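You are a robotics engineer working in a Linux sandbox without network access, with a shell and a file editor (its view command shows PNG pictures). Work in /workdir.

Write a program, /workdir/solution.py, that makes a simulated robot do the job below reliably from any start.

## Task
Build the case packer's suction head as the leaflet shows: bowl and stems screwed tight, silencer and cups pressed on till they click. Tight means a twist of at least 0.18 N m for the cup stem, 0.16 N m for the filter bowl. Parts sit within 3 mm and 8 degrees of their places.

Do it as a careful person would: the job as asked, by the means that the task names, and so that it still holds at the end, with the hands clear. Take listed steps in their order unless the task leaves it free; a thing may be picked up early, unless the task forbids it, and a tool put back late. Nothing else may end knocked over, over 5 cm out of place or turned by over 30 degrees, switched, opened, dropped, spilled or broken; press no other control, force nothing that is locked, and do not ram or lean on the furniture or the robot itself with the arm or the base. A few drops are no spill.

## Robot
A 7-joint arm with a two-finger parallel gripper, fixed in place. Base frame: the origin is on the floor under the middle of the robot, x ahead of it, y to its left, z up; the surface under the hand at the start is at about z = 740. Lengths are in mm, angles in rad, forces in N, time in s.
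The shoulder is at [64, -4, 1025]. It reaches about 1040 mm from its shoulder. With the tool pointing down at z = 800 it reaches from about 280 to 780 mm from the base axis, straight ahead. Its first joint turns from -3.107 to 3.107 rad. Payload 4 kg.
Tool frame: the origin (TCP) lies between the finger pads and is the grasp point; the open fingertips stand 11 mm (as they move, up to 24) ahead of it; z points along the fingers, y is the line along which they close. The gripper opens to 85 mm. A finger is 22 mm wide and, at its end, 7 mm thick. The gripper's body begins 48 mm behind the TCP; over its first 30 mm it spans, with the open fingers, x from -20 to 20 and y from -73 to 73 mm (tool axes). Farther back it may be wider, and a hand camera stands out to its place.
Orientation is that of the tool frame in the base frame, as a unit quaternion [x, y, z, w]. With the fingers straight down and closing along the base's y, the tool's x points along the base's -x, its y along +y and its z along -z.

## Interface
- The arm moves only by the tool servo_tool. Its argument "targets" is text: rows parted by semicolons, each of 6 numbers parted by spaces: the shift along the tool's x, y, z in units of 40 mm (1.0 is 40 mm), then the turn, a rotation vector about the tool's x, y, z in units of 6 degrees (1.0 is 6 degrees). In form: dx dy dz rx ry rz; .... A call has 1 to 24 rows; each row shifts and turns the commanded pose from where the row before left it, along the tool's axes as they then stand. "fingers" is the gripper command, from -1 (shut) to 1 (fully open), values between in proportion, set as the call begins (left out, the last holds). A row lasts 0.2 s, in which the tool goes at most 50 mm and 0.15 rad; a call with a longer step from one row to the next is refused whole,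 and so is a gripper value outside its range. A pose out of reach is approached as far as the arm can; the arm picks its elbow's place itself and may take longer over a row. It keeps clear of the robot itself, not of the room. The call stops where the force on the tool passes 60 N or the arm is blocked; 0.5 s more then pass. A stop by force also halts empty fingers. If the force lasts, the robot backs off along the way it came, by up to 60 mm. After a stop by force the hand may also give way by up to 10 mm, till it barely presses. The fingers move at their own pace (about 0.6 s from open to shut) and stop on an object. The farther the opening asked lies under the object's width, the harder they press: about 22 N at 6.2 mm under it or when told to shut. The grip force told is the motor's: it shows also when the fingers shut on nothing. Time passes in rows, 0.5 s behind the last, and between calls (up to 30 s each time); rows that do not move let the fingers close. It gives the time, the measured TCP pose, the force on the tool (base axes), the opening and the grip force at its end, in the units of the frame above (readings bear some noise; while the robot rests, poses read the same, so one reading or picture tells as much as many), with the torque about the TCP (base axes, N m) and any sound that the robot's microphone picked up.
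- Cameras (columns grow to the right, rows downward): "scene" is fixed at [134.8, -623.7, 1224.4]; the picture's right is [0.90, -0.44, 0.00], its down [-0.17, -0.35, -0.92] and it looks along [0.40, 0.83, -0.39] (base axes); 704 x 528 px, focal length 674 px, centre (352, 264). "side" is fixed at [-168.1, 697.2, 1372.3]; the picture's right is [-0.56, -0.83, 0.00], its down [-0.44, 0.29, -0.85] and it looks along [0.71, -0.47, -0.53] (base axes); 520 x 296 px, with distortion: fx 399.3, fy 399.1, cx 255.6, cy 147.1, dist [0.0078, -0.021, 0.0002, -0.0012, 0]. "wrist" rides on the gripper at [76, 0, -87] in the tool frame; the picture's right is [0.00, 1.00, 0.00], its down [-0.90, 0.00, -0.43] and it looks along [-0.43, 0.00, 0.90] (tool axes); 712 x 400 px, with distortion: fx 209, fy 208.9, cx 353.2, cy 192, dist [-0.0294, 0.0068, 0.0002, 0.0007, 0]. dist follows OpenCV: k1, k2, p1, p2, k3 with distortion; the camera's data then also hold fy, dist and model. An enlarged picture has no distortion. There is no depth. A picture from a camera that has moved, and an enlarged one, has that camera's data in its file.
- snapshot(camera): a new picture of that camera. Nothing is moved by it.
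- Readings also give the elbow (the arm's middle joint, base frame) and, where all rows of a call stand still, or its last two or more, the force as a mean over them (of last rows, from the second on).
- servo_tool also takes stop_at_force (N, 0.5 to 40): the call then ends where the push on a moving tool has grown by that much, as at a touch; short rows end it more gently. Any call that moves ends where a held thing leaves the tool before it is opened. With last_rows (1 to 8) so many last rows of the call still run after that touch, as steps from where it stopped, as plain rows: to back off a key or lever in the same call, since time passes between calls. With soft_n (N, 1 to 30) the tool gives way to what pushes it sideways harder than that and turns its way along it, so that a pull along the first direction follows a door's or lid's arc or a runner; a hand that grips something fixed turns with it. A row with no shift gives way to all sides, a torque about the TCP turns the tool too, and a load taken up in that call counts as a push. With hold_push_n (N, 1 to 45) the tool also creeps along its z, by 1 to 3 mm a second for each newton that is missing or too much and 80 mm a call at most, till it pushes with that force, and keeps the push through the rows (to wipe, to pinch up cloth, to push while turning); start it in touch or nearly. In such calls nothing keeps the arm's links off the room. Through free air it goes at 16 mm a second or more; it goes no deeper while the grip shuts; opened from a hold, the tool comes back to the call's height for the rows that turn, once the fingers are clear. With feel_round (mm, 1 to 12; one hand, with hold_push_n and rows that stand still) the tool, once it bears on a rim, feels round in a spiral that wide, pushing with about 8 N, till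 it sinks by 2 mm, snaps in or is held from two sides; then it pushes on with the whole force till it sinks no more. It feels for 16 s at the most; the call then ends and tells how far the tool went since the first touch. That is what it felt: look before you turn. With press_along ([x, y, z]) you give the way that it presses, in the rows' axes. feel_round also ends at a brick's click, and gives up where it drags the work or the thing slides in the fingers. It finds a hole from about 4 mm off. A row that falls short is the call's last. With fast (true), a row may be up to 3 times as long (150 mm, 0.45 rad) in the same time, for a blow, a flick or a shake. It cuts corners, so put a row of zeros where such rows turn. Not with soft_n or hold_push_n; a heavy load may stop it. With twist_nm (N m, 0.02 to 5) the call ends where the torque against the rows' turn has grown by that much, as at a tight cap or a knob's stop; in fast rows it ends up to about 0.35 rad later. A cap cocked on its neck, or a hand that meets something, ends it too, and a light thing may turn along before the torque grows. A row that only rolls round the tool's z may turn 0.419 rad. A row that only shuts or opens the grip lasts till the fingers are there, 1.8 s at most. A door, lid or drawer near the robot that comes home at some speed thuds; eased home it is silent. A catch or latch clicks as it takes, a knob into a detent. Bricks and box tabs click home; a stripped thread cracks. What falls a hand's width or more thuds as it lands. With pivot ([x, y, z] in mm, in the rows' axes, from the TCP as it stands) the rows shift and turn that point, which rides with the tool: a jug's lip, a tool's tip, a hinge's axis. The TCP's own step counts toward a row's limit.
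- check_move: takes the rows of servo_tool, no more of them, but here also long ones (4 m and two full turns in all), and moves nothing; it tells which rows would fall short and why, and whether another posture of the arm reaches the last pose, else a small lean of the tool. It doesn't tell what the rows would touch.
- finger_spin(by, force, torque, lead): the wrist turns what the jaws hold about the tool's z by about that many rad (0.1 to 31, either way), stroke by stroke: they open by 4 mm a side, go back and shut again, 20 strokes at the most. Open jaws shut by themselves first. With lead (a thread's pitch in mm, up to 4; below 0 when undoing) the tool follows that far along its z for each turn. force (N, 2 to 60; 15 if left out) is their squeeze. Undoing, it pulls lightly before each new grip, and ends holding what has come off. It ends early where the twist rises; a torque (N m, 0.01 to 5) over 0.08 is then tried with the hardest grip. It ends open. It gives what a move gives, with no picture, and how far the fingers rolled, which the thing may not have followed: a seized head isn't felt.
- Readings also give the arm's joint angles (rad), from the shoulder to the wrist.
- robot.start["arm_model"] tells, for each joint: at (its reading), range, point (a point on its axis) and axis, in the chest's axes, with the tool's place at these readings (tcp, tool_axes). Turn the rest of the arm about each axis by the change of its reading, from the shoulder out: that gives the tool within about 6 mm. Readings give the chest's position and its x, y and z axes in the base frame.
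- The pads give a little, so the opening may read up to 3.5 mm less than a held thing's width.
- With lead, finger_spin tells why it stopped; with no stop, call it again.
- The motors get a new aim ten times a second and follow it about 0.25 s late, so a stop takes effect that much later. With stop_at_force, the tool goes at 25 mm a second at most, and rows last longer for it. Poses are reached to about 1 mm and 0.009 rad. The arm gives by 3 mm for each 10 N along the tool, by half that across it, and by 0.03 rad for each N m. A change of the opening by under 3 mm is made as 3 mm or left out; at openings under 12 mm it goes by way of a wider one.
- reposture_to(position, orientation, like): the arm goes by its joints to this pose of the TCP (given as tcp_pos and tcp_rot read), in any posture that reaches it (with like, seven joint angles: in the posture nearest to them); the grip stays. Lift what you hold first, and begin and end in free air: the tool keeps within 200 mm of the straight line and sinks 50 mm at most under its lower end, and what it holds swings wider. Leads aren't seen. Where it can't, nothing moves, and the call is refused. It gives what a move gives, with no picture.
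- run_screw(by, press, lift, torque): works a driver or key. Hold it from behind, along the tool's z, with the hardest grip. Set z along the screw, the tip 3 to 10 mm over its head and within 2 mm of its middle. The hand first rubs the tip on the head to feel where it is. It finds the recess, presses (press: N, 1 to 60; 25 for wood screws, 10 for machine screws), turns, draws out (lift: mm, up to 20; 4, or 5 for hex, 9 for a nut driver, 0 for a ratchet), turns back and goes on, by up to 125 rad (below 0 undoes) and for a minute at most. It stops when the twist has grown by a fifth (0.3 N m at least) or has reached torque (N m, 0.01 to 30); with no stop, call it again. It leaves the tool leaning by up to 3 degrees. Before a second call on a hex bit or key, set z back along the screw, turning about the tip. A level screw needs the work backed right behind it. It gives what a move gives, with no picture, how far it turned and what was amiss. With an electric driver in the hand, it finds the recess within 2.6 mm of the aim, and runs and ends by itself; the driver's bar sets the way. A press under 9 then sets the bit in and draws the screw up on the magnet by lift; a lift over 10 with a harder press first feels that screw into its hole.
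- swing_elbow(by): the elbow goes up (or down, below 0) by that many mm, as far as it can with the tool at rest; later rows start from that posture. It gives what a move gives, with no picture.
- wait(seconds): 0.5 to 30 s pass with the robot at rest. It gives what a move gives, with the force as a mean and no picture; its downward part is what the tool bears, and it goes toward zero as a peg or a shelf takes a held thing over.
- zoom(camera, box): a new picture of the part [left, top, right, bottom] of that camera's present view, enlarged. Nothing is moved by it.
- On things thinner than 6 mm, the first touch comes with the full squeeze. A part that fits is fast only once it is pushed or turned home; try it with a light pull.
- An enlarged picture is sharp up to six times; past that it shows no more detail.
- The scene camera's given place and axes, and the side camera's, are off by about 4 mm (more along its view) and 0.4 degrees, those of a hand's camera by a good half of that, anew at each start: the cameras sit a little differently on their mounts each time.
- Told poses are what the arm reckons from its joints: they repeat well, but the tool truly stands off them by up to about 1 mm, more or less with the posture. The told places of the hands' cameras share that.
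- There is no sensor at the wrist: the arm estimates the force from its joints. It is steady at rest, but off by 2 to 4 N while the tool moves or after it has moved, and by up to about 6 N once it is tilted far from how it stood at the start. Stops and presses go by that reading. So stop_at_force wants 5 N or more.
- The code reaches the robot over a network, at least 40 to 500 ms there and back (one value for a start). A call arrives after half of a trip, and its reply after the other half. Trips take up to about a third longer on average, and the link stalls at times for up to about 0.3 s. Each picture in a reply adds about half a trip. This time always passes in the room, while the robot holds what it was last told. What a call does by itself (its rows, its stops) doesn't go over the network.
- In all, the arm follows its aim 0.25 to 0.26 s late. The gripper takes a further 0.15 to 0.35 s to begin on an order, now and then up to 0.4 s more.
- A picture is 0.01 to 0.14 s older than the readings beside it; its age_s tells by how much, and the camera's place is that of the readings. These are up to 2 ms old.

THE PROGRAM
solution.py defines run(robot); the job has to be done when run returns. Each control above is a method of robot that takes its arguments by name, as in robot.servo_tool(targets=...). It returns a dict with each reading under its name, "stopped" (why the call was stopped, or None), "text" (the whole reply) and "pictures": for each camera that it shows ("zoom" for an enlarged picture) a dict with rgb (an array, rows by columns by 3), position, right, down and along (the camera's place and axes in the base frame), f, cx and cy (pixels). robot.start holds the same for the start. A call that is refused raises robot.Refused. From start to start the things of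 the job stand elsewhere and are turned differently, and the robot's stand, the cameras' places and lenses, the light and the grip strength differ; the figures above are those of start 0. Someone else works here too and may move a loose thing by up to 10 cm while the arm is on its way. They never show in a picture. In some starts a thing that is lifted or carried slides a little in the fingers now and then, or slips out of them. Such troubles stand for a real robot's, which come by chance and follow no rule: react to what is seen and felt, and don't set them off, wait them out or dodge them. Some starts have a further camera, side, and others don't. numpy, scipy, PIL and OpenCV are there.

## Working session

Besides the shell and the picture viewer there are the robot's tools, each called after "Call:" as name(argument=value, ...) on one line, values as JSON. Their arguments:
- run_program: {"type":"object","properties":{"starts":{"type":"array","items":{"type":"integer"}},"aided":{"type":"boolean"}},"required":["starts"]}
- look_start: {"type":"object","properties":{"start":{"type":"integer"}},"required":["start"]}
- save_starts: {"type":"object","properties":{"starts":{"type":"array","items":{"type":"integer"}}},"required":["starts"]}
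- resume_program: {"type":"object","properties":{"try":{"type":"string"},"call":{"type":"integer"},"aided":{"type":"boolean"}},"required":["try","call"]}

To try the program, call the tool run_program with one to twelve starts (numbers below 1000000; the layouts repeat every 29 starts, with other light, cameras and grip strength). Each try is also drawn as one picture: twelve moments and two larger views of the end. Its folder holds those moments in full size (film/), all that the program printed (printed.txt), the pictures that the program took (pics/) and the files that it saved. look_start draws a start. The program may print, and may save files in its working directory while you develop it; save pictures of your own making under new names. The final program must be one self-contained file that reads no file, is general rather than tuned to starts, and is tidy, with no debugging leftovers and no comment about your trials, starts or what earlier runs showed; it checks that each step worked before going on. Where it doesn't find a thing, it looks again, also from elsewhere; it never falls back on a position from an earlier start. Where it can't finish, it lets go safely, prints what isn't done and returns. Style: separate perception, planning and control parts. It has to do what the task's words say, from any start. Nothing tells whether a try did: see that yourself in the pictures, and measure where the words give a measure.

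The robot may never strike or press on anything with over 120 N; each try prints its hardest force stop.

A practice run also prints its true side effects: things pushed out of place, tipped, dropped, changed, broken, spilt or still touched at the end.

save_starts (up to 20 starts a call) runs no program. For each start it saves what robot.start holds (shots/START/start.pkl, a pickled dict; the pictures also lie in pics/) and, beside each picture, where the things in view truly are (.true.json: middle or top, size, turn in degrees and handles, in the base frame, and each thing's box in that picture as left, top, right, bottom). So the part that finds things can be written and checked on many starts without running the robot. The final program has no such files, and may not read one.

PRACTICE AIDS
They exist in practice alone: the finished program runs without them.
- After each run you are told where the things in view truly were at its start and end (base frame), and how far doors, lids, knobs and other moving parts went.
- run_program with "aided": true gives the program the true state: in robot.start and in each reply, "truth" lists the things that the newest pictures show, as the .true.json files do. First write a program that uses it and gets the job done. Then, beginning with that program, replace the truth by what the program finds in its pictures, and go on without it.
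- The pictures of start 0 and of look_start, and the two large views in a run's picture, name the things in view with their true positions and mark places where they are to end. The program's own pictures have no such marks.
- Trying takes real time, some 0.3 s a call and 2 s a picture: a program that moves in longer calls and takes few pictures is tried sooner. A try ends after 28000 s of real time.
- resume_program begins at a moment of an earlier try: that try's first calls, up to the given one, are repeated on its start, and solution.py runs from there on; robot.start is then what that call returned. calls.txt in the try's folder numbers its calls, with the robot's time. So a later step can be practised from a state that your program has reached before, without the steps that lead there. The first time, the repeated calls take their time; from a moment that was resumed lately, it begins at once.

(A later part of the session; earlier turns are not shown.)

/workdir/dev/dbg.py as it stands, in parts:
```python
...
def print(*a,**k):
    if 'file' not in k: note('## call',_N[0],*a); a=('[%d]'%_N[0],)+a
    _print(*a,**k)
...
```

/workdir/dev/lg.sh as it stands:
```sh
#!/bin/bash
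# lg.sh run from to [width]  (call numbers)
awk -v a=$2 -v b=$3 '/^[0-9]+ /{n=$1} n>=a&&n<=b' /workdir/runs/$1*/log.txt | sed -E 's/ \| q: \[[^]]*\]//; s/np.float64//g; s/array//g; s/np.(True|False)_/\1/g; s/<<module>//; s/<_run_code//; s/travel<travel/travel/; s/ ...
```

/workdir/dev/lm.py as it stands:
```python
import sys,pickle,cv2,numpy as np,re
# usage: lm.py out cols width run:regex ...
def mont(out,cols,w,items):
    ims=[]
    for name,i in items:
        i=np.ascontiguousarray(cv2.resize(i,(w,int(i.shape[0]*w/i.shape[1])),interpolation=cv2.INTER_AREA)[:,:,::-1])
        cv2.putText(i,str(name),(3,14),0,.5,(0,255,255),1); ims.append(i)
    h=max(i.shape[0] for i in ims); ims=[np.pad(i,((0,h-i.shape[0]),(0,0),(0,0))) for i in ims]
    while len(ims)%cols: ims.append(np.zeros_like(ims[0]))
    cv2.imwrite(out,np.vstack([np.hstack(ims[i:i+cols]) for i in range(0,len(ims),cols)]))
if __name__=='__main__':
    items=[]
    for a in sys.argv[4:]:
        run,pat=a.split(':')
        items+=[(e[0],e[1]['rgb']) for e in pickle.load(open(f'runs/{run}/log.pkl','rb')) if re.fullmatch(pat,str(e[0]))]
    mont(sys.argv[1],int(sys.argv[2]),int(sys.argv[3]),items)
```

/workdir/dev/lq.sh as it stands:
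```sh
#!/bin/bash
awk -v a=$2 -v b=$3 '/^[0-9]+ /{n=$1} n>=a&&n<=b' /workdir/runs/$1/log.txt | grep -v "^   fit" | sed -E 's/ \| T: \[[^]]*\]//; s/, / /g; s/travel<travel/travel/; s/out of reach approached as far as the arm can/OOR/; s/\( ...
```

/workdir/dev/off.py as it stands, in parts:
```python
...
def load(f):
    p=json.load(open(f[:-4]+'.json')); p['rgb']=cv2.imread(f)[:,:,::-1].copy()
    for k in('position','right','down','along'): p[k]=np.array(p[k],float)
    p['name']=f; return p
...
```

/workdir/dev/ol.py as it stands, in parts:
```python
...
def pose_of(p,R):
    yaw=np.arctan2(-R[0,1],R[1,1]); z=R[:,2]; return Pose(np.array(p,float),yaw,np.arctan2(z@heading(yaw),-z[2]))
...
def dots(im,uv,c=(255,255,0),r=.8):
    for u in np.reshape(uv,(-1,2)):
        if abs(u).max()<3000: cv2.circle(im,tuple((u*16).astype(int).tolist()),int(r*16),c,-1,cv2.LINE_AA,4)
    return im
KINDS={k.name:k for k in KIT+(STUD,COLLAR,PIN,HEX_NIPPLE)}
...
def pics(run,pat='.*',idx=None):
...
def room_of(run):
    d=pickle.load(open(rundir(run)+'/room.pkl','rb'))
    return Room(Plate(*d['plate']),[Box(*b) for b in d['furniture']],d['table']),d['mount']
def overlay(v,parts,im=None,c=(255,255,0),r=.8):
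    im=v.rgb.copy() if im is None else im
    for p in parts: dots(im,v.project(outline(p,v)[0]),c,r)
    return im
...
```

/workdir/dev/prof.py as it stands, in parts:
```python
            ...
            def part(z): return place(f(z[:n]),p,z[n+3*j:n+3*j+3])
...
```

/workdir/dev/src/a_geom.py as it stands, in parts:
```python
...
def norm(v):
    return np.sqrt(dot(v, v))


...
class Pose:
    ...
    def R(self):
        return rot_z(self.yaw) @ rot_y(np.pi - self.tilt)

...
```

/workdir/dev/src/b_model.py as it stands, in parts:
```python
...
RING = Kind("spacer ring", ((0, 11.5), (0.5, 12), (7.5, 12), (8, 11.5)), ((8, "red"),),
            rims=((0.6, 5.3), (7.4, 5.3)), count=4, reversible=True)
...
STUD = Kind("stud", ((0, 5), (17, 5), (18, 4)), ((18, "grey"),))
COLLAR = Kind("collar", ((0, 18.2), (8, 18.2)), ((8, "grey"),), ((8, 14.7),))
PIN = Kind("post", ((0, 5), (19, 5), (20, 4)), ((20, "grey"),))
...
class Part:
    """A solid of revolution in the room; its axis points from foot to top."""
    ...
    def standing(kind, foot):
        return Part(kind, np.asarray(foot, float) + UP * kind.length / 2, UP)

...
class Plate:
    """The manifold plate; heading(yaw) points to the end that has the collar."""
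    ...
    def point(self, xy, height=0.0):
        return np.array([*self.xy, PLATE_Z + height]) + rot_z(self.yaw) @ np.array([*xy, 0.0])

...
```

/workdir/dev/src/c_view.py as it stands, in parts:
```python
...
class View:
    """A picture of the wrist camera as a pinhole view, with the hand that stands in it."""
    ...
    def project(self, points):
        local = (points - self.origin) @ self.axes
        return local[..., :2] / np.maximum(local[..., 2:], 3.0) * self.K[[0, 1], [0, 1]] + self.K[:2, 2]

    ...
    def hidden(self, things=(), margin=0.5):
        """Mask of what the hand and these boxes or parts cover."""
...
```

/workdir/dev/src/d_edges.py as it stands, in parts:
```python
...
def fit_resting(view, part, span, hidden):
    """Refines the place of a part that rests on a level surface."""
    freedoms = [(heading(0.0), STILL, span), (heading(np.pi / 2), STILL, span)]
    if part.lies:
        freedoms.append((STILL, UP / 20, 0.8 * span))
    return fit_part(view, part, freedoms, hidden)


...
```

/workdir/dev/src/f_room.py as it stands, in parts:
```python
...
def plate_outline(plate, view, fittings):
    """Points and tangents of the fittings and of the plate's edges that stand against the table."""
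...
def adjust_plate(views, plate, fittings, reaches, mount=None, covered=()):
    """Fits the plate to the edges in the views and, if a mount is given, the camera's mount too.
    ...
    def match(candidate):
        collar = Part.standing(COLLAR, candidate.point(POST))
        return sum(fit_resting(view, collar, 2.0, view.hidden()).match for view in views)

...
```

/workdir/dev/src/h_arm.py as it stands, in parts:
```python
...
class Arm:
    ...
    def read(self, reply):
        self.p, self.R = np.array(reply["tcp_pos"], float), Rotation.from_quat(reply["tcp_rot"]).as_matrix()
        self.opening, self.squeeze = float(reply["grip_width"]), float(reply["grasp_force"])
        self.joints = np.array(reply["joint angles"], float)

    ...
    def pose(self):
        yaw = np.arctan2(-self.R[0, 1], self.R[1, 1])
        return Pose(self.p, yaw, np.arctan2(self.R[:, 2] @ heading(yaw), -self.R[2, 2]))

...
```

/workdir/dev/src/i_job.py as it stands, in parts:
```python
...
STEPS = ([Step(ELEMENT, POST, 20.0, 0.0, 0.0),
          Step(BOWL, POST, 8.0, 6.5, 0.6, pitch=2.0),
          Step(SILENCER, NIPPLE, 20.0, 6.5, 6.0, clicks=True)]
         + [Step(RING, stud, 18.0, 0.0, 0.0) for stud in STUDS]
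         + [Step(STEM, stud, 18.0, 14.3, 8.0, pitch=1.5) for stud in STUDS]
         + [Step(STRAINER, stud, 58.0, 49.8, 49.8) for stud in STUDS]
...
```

```bash
cd /workdir; dev/lg.sh 024_start6 256 330 190 | grep -v "^ fit" | head -120
```

```text
256 servo let_go<set_down {'n': 1} 526.6 | [582.1 356.8 785.8] | F: [-0.3 -0.8 -2.2] | w: 36.4 | g: 0.1
 choose ring [594. 364. 744.] up roll 0 tilt 0 lean 0 end 0 slack 16 aside 0
257 servo travel<close_in {'fingers': -0.06 'n': 6} 528.7 | [594.4 364.4 786.6] | F: [-0.2 -1.2 0.1] | w: 40.5 | g: 0.1
258 zoom close_in<fetch pic 89 
259 servo creep<reach {saf: 8.0 'n': 5} 530.5 | [592.8 363.9 765.1] | F: [0.9 -0.9 -1.7] | w: 40.5 | g: 0.1
260 servo grip<grasp {'fingers': -1.0 'n': 1} 531.7 | [592.8 363.9 766.3] | F: [-0.8 -1.6 -0.7] | w: 23.6 | g: 32.0
261 servo take<fetch {'n': 1} 532.5 | [592.9 364.6 785.3] | F: [1.3 -1.3 -0.9] | w: 23.6 | g: 31.6
262 zoom measure_held<take pic 90 
 measure_held True held [ 0.47 0.89 22.3 ] [-0. 0. -1.]
263 servo travel<align {'n': 14} 535.5 | [660.9 33.3 872.7] | F: [1.0 -1.4 -1.9] | w: 0.0 | g: 21.0 | stopped in row 11: the held thing left the tool; the commanded pose is now the measured 
## call 263 Setback: the part slipped in the fingers.
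264 wait wait<resume {'seconds': 2.0} 538.0 | [660.9 33.5 872.7] | F: [1.2 -1.1 -1.2] | w: 0.0 | g: 22.3
265 servo travel<revisit {'fingers': 0.04 'n': 6} 539.9 | [639.3 -88.1 858.3] | F: [2.1 -2.0 -0.1] | w: 43.5 | g: 0.1
266 zoom examine<revisit pic 91 
 examine None
267 servo travel<look_from {'fingers': 1.0 'n': 15} 543.7 | [636.3 16.8 911.4] | F: [2.4 -2.2 0.3] | w: 85.2 | g: 0.1
268 snapshot look_from<look_around pic 92 
269 servo travel<look_from {'fingers': 1.0 'n': 11} 546.6 | [635.0 47.9 911.5] | F: [0.6 -2.6 2.4] | w: 85.2 | g: 0.0
270 snapshot look_from<look_around pic 93 
 update_parts strainer [716. -78. 750.] up; ring [722. 101. 752.] yaw20; stem [631. 196. 753.] yaw0; cup [ 718. -221. 760.] up; stem [702. 259. 753.] yaw40; stem [805. 242. 753.] yaw-20; str
 choose ring [722. 101. 752.] yaw20 roll 13 tilt -12 lean -12 end 0 slack 16 aside 0
271 servo travel<close_in {'fingers': -0.06 'n': 11} 550.0 | [711.7 95.9 801.7] | F: [-0.2 -2.4 -1.1] | w: 40.5 | g: 0.0
272 zoom close_in<fetch pic 94 
273 servo creep<reach {saf: 8.0 'n': 8} 552.5 | [718.7 98.8 768.6] | F: [-1.5 -3.4 1.6] | w: 40.5 | g: 0.0
274 servo grip<grasp {'fingers': -1.0 'n': 1} 554.0 | [718.4 98.6 768.3] | F: [-0.9 -3.1 1.9] | w: 24.0 | g: 31.7
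275 servo take<fetch {'n': 2} 555.1 | [711.8 96.2 802.6] | F: [-2.2 -2.2 -0.4] | w: 24.0 | g: 31.4
276 zoom measure_held<take pic 95 
 measure_held True held [ 0.17 0.75 16.69] [0.98 0. 0.21]
277 servo travel<set_down {'n': 11} 559.0 | [444.3 182.8 798.1] | F: [-1.1 -2.5 0.7] | w: 24.0 | g: 31.3
278 zoom measure_held<set_down pic 96 
 measure_held True held [ 0.2 0.68 16.69] [0.98 0. 0.21]
279 servo creep<set_down {saf: 8.0 'n': 5} 560.9 | [444.4 184.3 776.1] | F: [-2.0 -2.4 0.9] | w: 24.0 | g: 31.8
280 servo set_down<fetch {saf: 6.0 'n': 22} 563.9 | [444.6 184.5 767.8] | F: [-0.2 -3.0 0.8] | w: 24.0 | g: 31.5 | stopped in row 12 FORCE
281 servo grip<release {'fingers': -0.15 'n': 1} 565.0 | [444.6 184.5 767.8] | F: [-0.1 -2.7 0.1] | w: 36.4 | g: 0.0
282 servo let_go<set_down {'n': 2} 566.0 | [439.3 181.2 797.9] | F: [-0.3 -1.4 -1.0] | w: 36.7 | g: 0.0
 choose ring [448. 185. 752.] yaw26 roll 0 tilt 40 lean -50 end 0 slack 16 aside 0
283 servo travel<close_in {'fingers': -0.06 'n': 9} 568.8 | [482.5 202.4 786.2] | F: [0.4 0.2 -2.4] | w: 40.8 | g: 0.1
284 zoom close_in<fetch pic 97 
285 servo creep<reach {saf: 8.0 'n': 6} 570.9 | [469.3 195.2 766.7] | F: [-0.4 0.3 -2.9] | w: 40.8 | g: 0.0
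286 servo grip<grasp {'fingers': -1.0 'n': 1} 572.0 | [469.0 195.2 766.5] | F: [-0.5 -1.2 -0.5] | w: 0.0 | g: 21.1
287 servo grip<release {'fingers': -0.06 'n': 1} 573.4 | [469.0 195.2 766.5] | F: [-0.4 -1.2 -0.5] | w: 40.0 | g: 0.1
288 servo grasp<take {'n': 2} 574.3 | [483.6 202.7 786.8] | F: [2.9 0.8 -1.5] | w: 40.0 | g: 0.0
## call 288 Setback: the fingers did not close on the ring.
289 wait wait<resume {'seconds': 2.0} 576.9 | [483.5 202.5 786.6] | F: [2.7 0.9 -1.5] | w: 40.0 | g: 0.0
290 servo travel<look_from {'fingers': 1.0 'n': 12} 579.9 | [466.9 178.9 911.0] | F: [-1.6 -0.2 0.1] | w: 85.2 | g: 0.1
291 snapshot look_from<look_around pic 98 
292 servo travel<look_from {'fingers': 1.0 'n': 10} 582.7 | [454.3 205.3 911.2] | F: [1.2 -0.7 2.6] | w: 85.2 | g: 0.1
293 snapshot look_from<look_around pic 99 
 update_parts stem [634. 199. 753.] yaw0; ring [435. 168. 752.] yaw160; stem [465. 435. 753.] yaw100; strainer [716. -78. 750.] up; cup [ 718. -221. 760.] up; stem [702. 259. 753.] yaw40; st
 choose ring [435. 168. 752.] yaw160 roll -86 tilt -54 lean 36 end 0 slack 16 aside 0
294 servo travel<close_in {'fingers': -0.06 'n': 9} 586.0 | [395.4 180.9 777.0] | F: [-0.2 -0.7 1.6] | w: 40.8 | g: 0.1
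295 zoom close_in<fetch pic 100 
296 servo creep<reach {saf: 8.0 'n': 7} 587.7 | [396.4 174.9 776.1] | F: [-0.3 -2.2 2.7] | w: 40.5 | g: 0.0 | out of reach approached as far as the arm can: row 3 (row 3: joint 4 at its end 
297 servo grip<grasp {'fingers': -1.0 'n': 1} 588.9 | [396.3 174.9 776.1] | F: [-0.3 -2.2 2.7] | w: 0.0 | g: 21.4
298 servo grip<release {'fingers': -0.06 'n': 1} 590.2 | [396.3 174.9 776.1] | F: [-0.3 -2.2 2.7] | w: 40.0 | g: 0.0
299 servo grasp<take {'n': 1} 591.0 | [396.3 174.9 776.1] | F: [-0.3 -2.2 2.8] | w: 40.0 | g: 0.0 | out of reach approached as far as the arm can: row 1 (row 1: joint 4 at its end (1 is at t
## call 299 Setback: the fingers did not close on the ring.
300 wait wait<resume {'seconds': 2.0} 593.6 | [396.3 174.9 776.1] | F: [-0.3 -2.1 2.7] | w: 40.0 | g: 0.0
301 servo travel<look_from {'fingers': 1.0 'n': 15} 602.6 | [380.9 150.4 911.2] | F: [0.4 -1.4 -1.5] | w: 84.8 | g: 0.1
302 snapshot look_from<look_around pic 101 
303 servo travel<look_from {'fingers': 1.0 'n': 11} 605.6 | [366.8 176.2 911.0] | F: [1.1 -0.7 -0.5] | w: 84.8 | g: 0.1
304 snapshot look_from<look_around pic 102 
 update_parts ring [435. 168. 752.] yaw0; stem [633. 199. 753.] yaw0; stem [464. 435. 753.] yaw100; strainer [716. -78. 750.] up; cup [ 718. -221. 760.] up; stem [702. 259. 753.] yaw40; stem
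 choose ring [435. 168. 752.] yaw0 roll -16 tilt 40 lean -50 end 0 slack 16 aside 0
305 servo travel<close_in {'fingers': -0.06 'n': 10} 609.1 | [471.5 168.0 785.0] | F: [1.3 -1.8 -2.2] | w: 40.0 | g: 0.1
306 zoom close_in<fetch pic 103 
307 servo creep<reach {saf: 8.0 'n': 5} 611.0 | [457.7 165.2 767.9] | F: [-0.5 -0.4 -2.7] | w: 40.0 | g: 0.0
308 servo grip<grasp {'fingers': -1.0 'n': 1} 612.3 | [458.4 165.5 768.0] | F: [0.3 -0.6 -2.4] | w: 0.0 | g: 26.1
309 servo grip<release {'fingers': -0.06 'n': 1} 613.5 | [458.4 165.5 768.0] | F: [0.3 -0.6 -2.3] | w: 40.0 | g: 0.0
310 servo grasp<take {'n': 1} 614.4 | [474.1 164.4 785.9] | F: [1.5 -1.3 -3.3] | w: 40.0 | g: 0.1
## call 310 Setback: the fingers did not close on the ring.
311 wait wait<resume {'seconds': 2.0} 617.0 | [474.1 164.2 785.9] | F: [1.5 -1.3 -3.2] | w: 40.0 | g: 0.0
312 servo travel<revisit {'fingers': 0.04 'n': 13} 620.4 | [639.2 -87.0 858.6] | F: [-0.1 -0.1 0.8] | w: 44.0 | g: 0.0
313 zoom examine<revisit pic 104 
 examine None
314 servo travel<look_from {'fingers': 1.0 'n': 17} 624.6 | [457.4 140.6 911.9] | F: [-0.6 -3.2 -0.8] | w: 85.2 | g: 0.1
315 snapshot look_from<look_around pic 105 
316 servo travel<look_from {'fingers': 1.0 'n': 10} 627.4 | [444.3 170.2 911.3] | F: [0.2 -1.5 0.7] | w: 85.2 | g: 0.0
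317 snapshot look_from<look_around pic 106 
 update_parts ring [421. 172. 744.] up; stem [632. 199. 753.] yaw0; stem [464. 434. 753.] yaw100; strainer [716. -78. 750.] up; cup [ 718. -221. 760.] up; stem [702. 259. 753.] yaw40; stem [
 choose ring [421. 172. 744.] up roll 0 tilt 0 lean 0 end 0 slack 16 aside 0
318 servo travel<close_in {'fingers': -0.06 'n': 8} 630.3 | [420.7 171.1 786.3] | F: [0.0 -1.3 -0.3] | w: 40.8 | g: 0.1
319 zoom close_in<fetch pic 107 
320 servo creep<reach {saf: 8.0 'n': 5} 632.1 | [420.8 171.6 765.9] | F: [0.7 -0.6 -0.8] | w: 40.5 | g: 0.0
321 servo grip<grasp {'fingers': -1.0 'n': 1} 633.2 | [420.9 171.6 766.0] | F: [0.8 -0.5 -0.7] | w: 23.6 | g: 31.7
322 servo take<fetch {'n': 1} 634.0 | [420.6 172.1 786.8] | F: [0.9 -1.7 -0.9] | w: 23.6 | g: 31.5
323 zoom measure_held<take pic 108 
 measure_held True held [-0.14 0.97 22. ] [ 0. -0. -1.]
324 servo travel<align {'n': 13} 638.4 | [639.1 -87.7 870.1] | F: [0.6 -1.0 -0.3] | w: 22.8 | g: 31.7
325 zoom align<resume pic 109 
 measure_held True held [-0.2 0.71 22. ] [ 0. 0. -1.]
 adjust_plate (([594.76 0.34]) (90.25) '' (0.28))
 site_offset [0. 0. 0.]
326 servo creep<lower {saf: 8.0 'n': 7} 640.9 | [639.9 -86.6 840.7] | F: [-0.4 -1.8 0.9] | w: 22.8 | g: 31.4
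327 servo lower<insert {saf: 6.0 'n': 19} 643.9 | [639.2 -87.3 829.2] | F: [0.0 -1.4 -0.4] | w: 22.8 | g: 31.7 | stopped in row 12 FORCE
 lower foot 15.2
328 servo press<insert {'hold_push_n': 8.0 'feel_round': 3.0 'n': 5} 651.1 | [637.4 -87.6 813.9] | F: [0.6 -0.4 1.4] | w: 22.8 | g: 32.2 | the tool went since the first touch: [-2.1 0.0 -0.2
329 servo grip<release {'fingers': -0.22 'n': 1} 653.0 | [637.2 -89.4 814.1] | F: [2.2 -1.0 -1.3] | w: 33.2 | g: 0.2
330 servo confirm<fasten {'n': 2} 654.0 | [636.7 -89.3 840.5] | F: [0.7 -1.8 -0.6] | w: 33.2 | g: 0.2
```

```bash
cd /workdir; dev/lq.sh 024_start6 294 296 300; cat > /tmp/a.py <<'E'
exec(open('/workdir/dev/ol.py').read())
room,mount=room_of('024_start6')
v=pics('024_start6',idx=[109])[0]
room.mounted=[Part.standing(s.kind,room.plate.point(s.site,s.seat)) for s in STEPS[:6]]
held=v.fits[0][1]
for reaches in ((1.6,1,.6),(2.4,1.6,1,.6),(3.5,2.4,1.6,1,.6)):
    pl,_,m=adjust_plate([v],room.plate,(STUD,COLLAR,PIN),reaches,covered=[held]+room.mounted)
    print(reaches,pl.point((-88,-43))-room.plate.point((-88,-43)),m)
im=v.rgb.copy(); dots(im,v.project(list(plate_outline(room.plate,v,[f for f in room.plate.fittings if f.kind is STUD]))[0]))
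vs=pics('024_start6',idx=[94,97,103])
mont('/tmp/m.png',2,712,[('a',im)]+[(x.name,x.rgb) for x in vs])
E
python3 /tmp/a.py; grep -a -h "adjust_plate" runs/024_start*/log.txt | grep -a "''" | sed -E 's/.*np.float64\(([0-9.]+)\)\) .*/\1/' | sort -n | head -30 | tr '\n' ' '
```

```text
294 servo travel<close_in {'fingers': -0.06 'n': 9} 586.0 | [395.4 180.9 777.0] | F: [-0.2 -0.7 1.6] | w: 40.8 | g: 0.1 | q: [1.927 1.297 1.023 2.398 0.365 -0.108 -2.093]
295 zoom close_in<fetch pic 100 
296 servo creep<reach {saf: 8.0 'n': 7} 587.7 | [396.4 174.9 776.1] | F: [-0.3 -2.2 2.7] | w: 40.5 | g: 0.0 | q: [1.897 1.346 1.033 2.531 0.162 -0.412 -1.81] | OOR: row 3 (row 3: joint 4 at its end ; short by 4.0 mm and 0.087 rad)
(1.6, 1, 0.6) [-1.32 -0.28  0.  ] 0.27906976744186046
(2.4, 1.6, 1, 0.6) [-1.86 -1.23  0.  ] 0.5287356321839081
(3.5, 2.4, 1.6, 1, 0.6) [0. 0. 0.] 0.0
   adjust_plate (array([ 594.62, -150.42]), np.float64(89.8), '', 0.0) (0.0s)    adjust_plate (array([ 594.95, -149.18]), np.float64(90.89), '', 0.0) (0.1s)    adjust_plate (array([ 594.95, -149.18]), np.float64(90.89), '', 0.0) (0.1s)    adjust_plate (array([ 595.19, -149.97]), np.float64(90.21), '', 0.0) (0.1s)    adjust_plate (array([ 645.12, -150.17]), np.float64(90.51), '', 0.0) (0.0s)    adjust_plate (array([595.1 , 200.14]), np.float64(90.53), '', 0.0) (0.0s)    adjust_plate (array([595.64,  99.4 ]), np.float64(89.72), '', 0.0) (0.1s) 0.2 0.28 0.32 0.33 0.51 0.54 0.58 0.58 0.58 0.58 0.59 0.6 0.6 0.6 0.6 0.61 0.63 0.63 0.64 0.64 0.65 0.65 0.65 
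```

View /tmp/m.png

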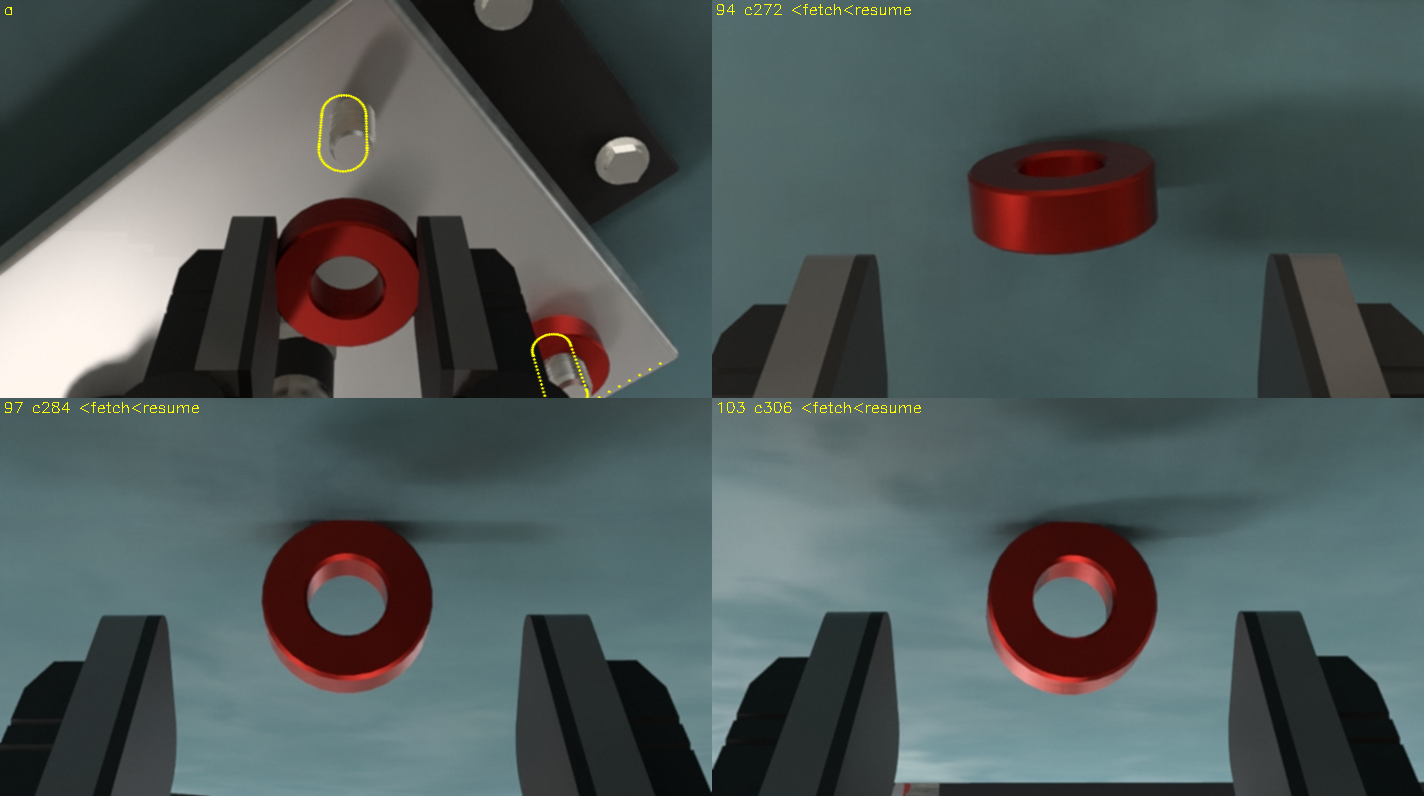

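```bash
cd /workdir; cat > /tmp/a.py <<'E'
exec(open('/workdir/dev/ol.py').read())
out=[]; offs=[]
for r in sorted(glob.glob('runs/024_*')):
    run=r[5:]; L=open(r+'/log.txt').read().split('\n'); pic=None; todo=[]; done=0
    for i,l in enumerate(L):
        m=re.match(r'\d+ zoom align\S* pic (\d+)',l)
        if m: pic=int(m[1])
        if 'DONE' in l: done+=1
        if l.startswith('   site_offset'):
            o=np.array([float(x) for x in re.search(r'\[(.*)\]',l)[1].split()]); offs.append((done,*o))
            if not o.any(): todo.append((pic,done,L[i-1][-22:]))
    if todo:
        d=pickle.load(open(r+'/room.pkl','rb')); plate=Plate(*d['plate'])
        P=pickle.load(open(r+'/pics.pkl','rb'))
        for pic,done,txt in todo:
            e=P[pic]; p=dict(e['pic']); p['rgb']=cv2.imdecode(p['rgb'],1); p['position']=np.array(p['position'])-e['bias']
            v=View(p,pose_of(e['p'],e['R']),e['w'],e['mount'])
            out.append(('%s %d s%d %s'%(run[9:],pic,done,txt),overlay(v,[f for f in plate.fittings if norm((f.foot-plate.point(STEPS[done].site))[:2])<5])))
offs=np.array(offs); n=norm(offs[:,1:]); print(len(n),np.percentile(n,[50,90,99,100]))
mont('/tmp/m.png',3,500,out)
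E
python3 /tmp/a.py
```

```text
215 [0.72 1.42 2.29 2.38]
```

View /tmp/m.png

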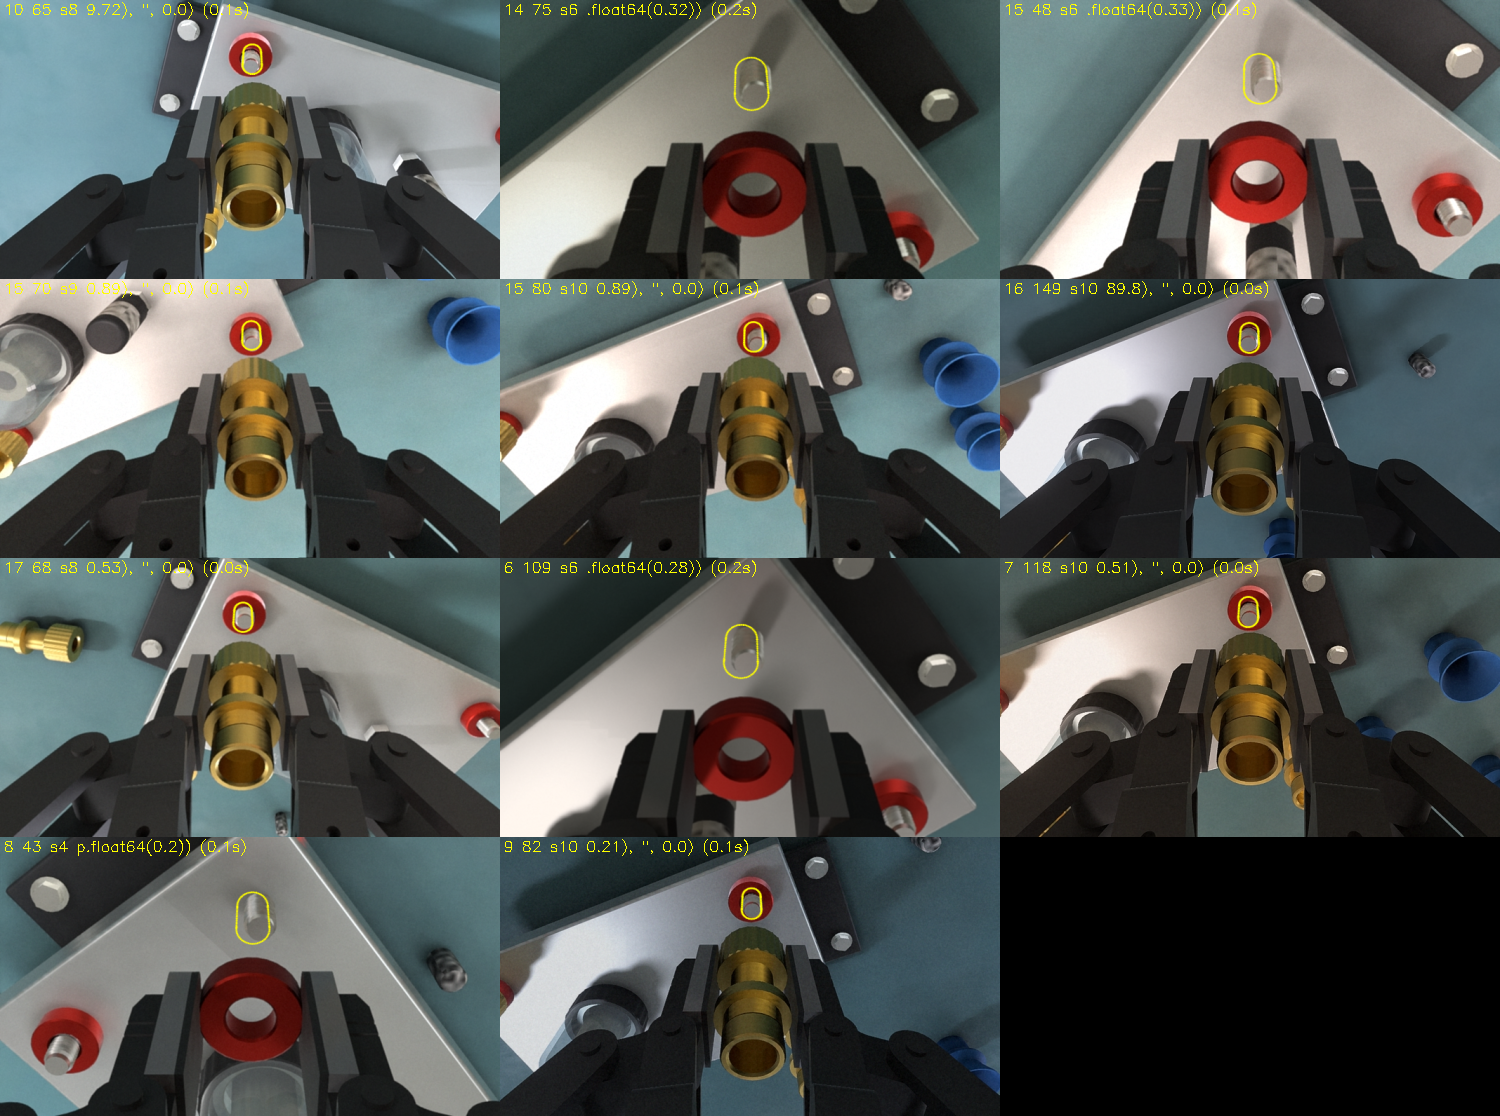

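```bash
cd /workdir; cat > /tmp/a.py <<'E'
exec(open('/workdir/dev/ol.py').read())
res=[]
for r in sorted(glob.glob('runs/024_*')):
    run=r[5:]; L=open(r+'/log.txt').read().split('\n'); pic=None; todo=[]; done=0
    for i,l in enumerate(L):
        m=re.match(r'\d+ zoom align\S* pic (\d+)',l)
        if m: pic=int(m[1])
        if 'DONE' in l: done+=1
        if l.startswith('   site_offset') and 3<=done<11:
            o=np.array([float(x) for x in re.search(r'\[(.*)\]',l)[1].split()]); todo.append((pic,done,o))
    d=pickle.load(open(r+'/room.pkl','rb')); plate=Plate(*d['plate'])
    P=pickle.load(open(r+'/pics.pkl','rb'))
    for pic,done,o in todo:
        e=P[pic]; p=dict(e['pic']); p['rgb']=cv2.imdecode(p['rgb'],1); p['position']=np.array(p['position'])-e['bias']
        v=View(p,pose_of(e['p'],e['R']),e['w'],e['mount']); f=e['fits'][0]; held=Part(KINDS[f[0]],f[4],f[5])
        mark=Part.standing(STUD if done<7 else RING,plate.point(STEPS[done].site))
        fit=fit_resting(v,mark,2.5,v.hidden([held],1.0)); q=fit.part.middle-mark.middle
        res.append((done<7,o.any(),fit.match,*(v.pose.R.T@(q-o))[:2]))
        if not o.any(): print(run,pic,mark.kind.name,q,round(fit.match,2))
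res=np.array(res)
for stud in (1,0):
    x=res[(res[:,0]==stud)&(res[:,1]==1)]; print(stud,len(x),'match',np.percentile(x[:,2],[5,25,50]),'mean',x[:,3:].mean(0),'sd',x[:,3:].std(0),np.abs(x[:,3:]).max(0))
E
python3 /tmp/a.py
```

```text
024_start10 65 spacer ring [0.02 0.91 0.  ] 0.8
024_start14 75 stud [-1.26 -0.7   0.  ] 0.52
024_start15 48 stud [-1.31 -1.61  0.  ] 0.72
024_start15 70 spacer ring [-1.35  0.84  0.  ] 0.7
024_start15 80 spacer ring [-2.12 -1.9   0.  ] 0.67
024_start16 149 spacer ring [0.06 0.12 0.  ] 0.75
024_start17 68 spacer ring [ 0.85 -0.52  0.  ] 0.77
024_start6 109 stud [-1.87 -1.2   0.  ] 0.52
024_start7 118 spacer ring [-0.51 -0.83  0.  ] 0.78
024_start8 43 stud [ 2.43 -0.33  0.  ] 0.51
024_start9 82 spacer ring [0.29 0.59 0.  ] 0.78
1 43 match [0.58 0.6  0.64] mean [ 0.63 -0.02] sd [0.69 0.05] [1.45 0.16]
0 37 match [0.66 0.72 0.77] mean [ 0.32 -0.09] sd [0.83 0.43] [2.27 1.01]
```

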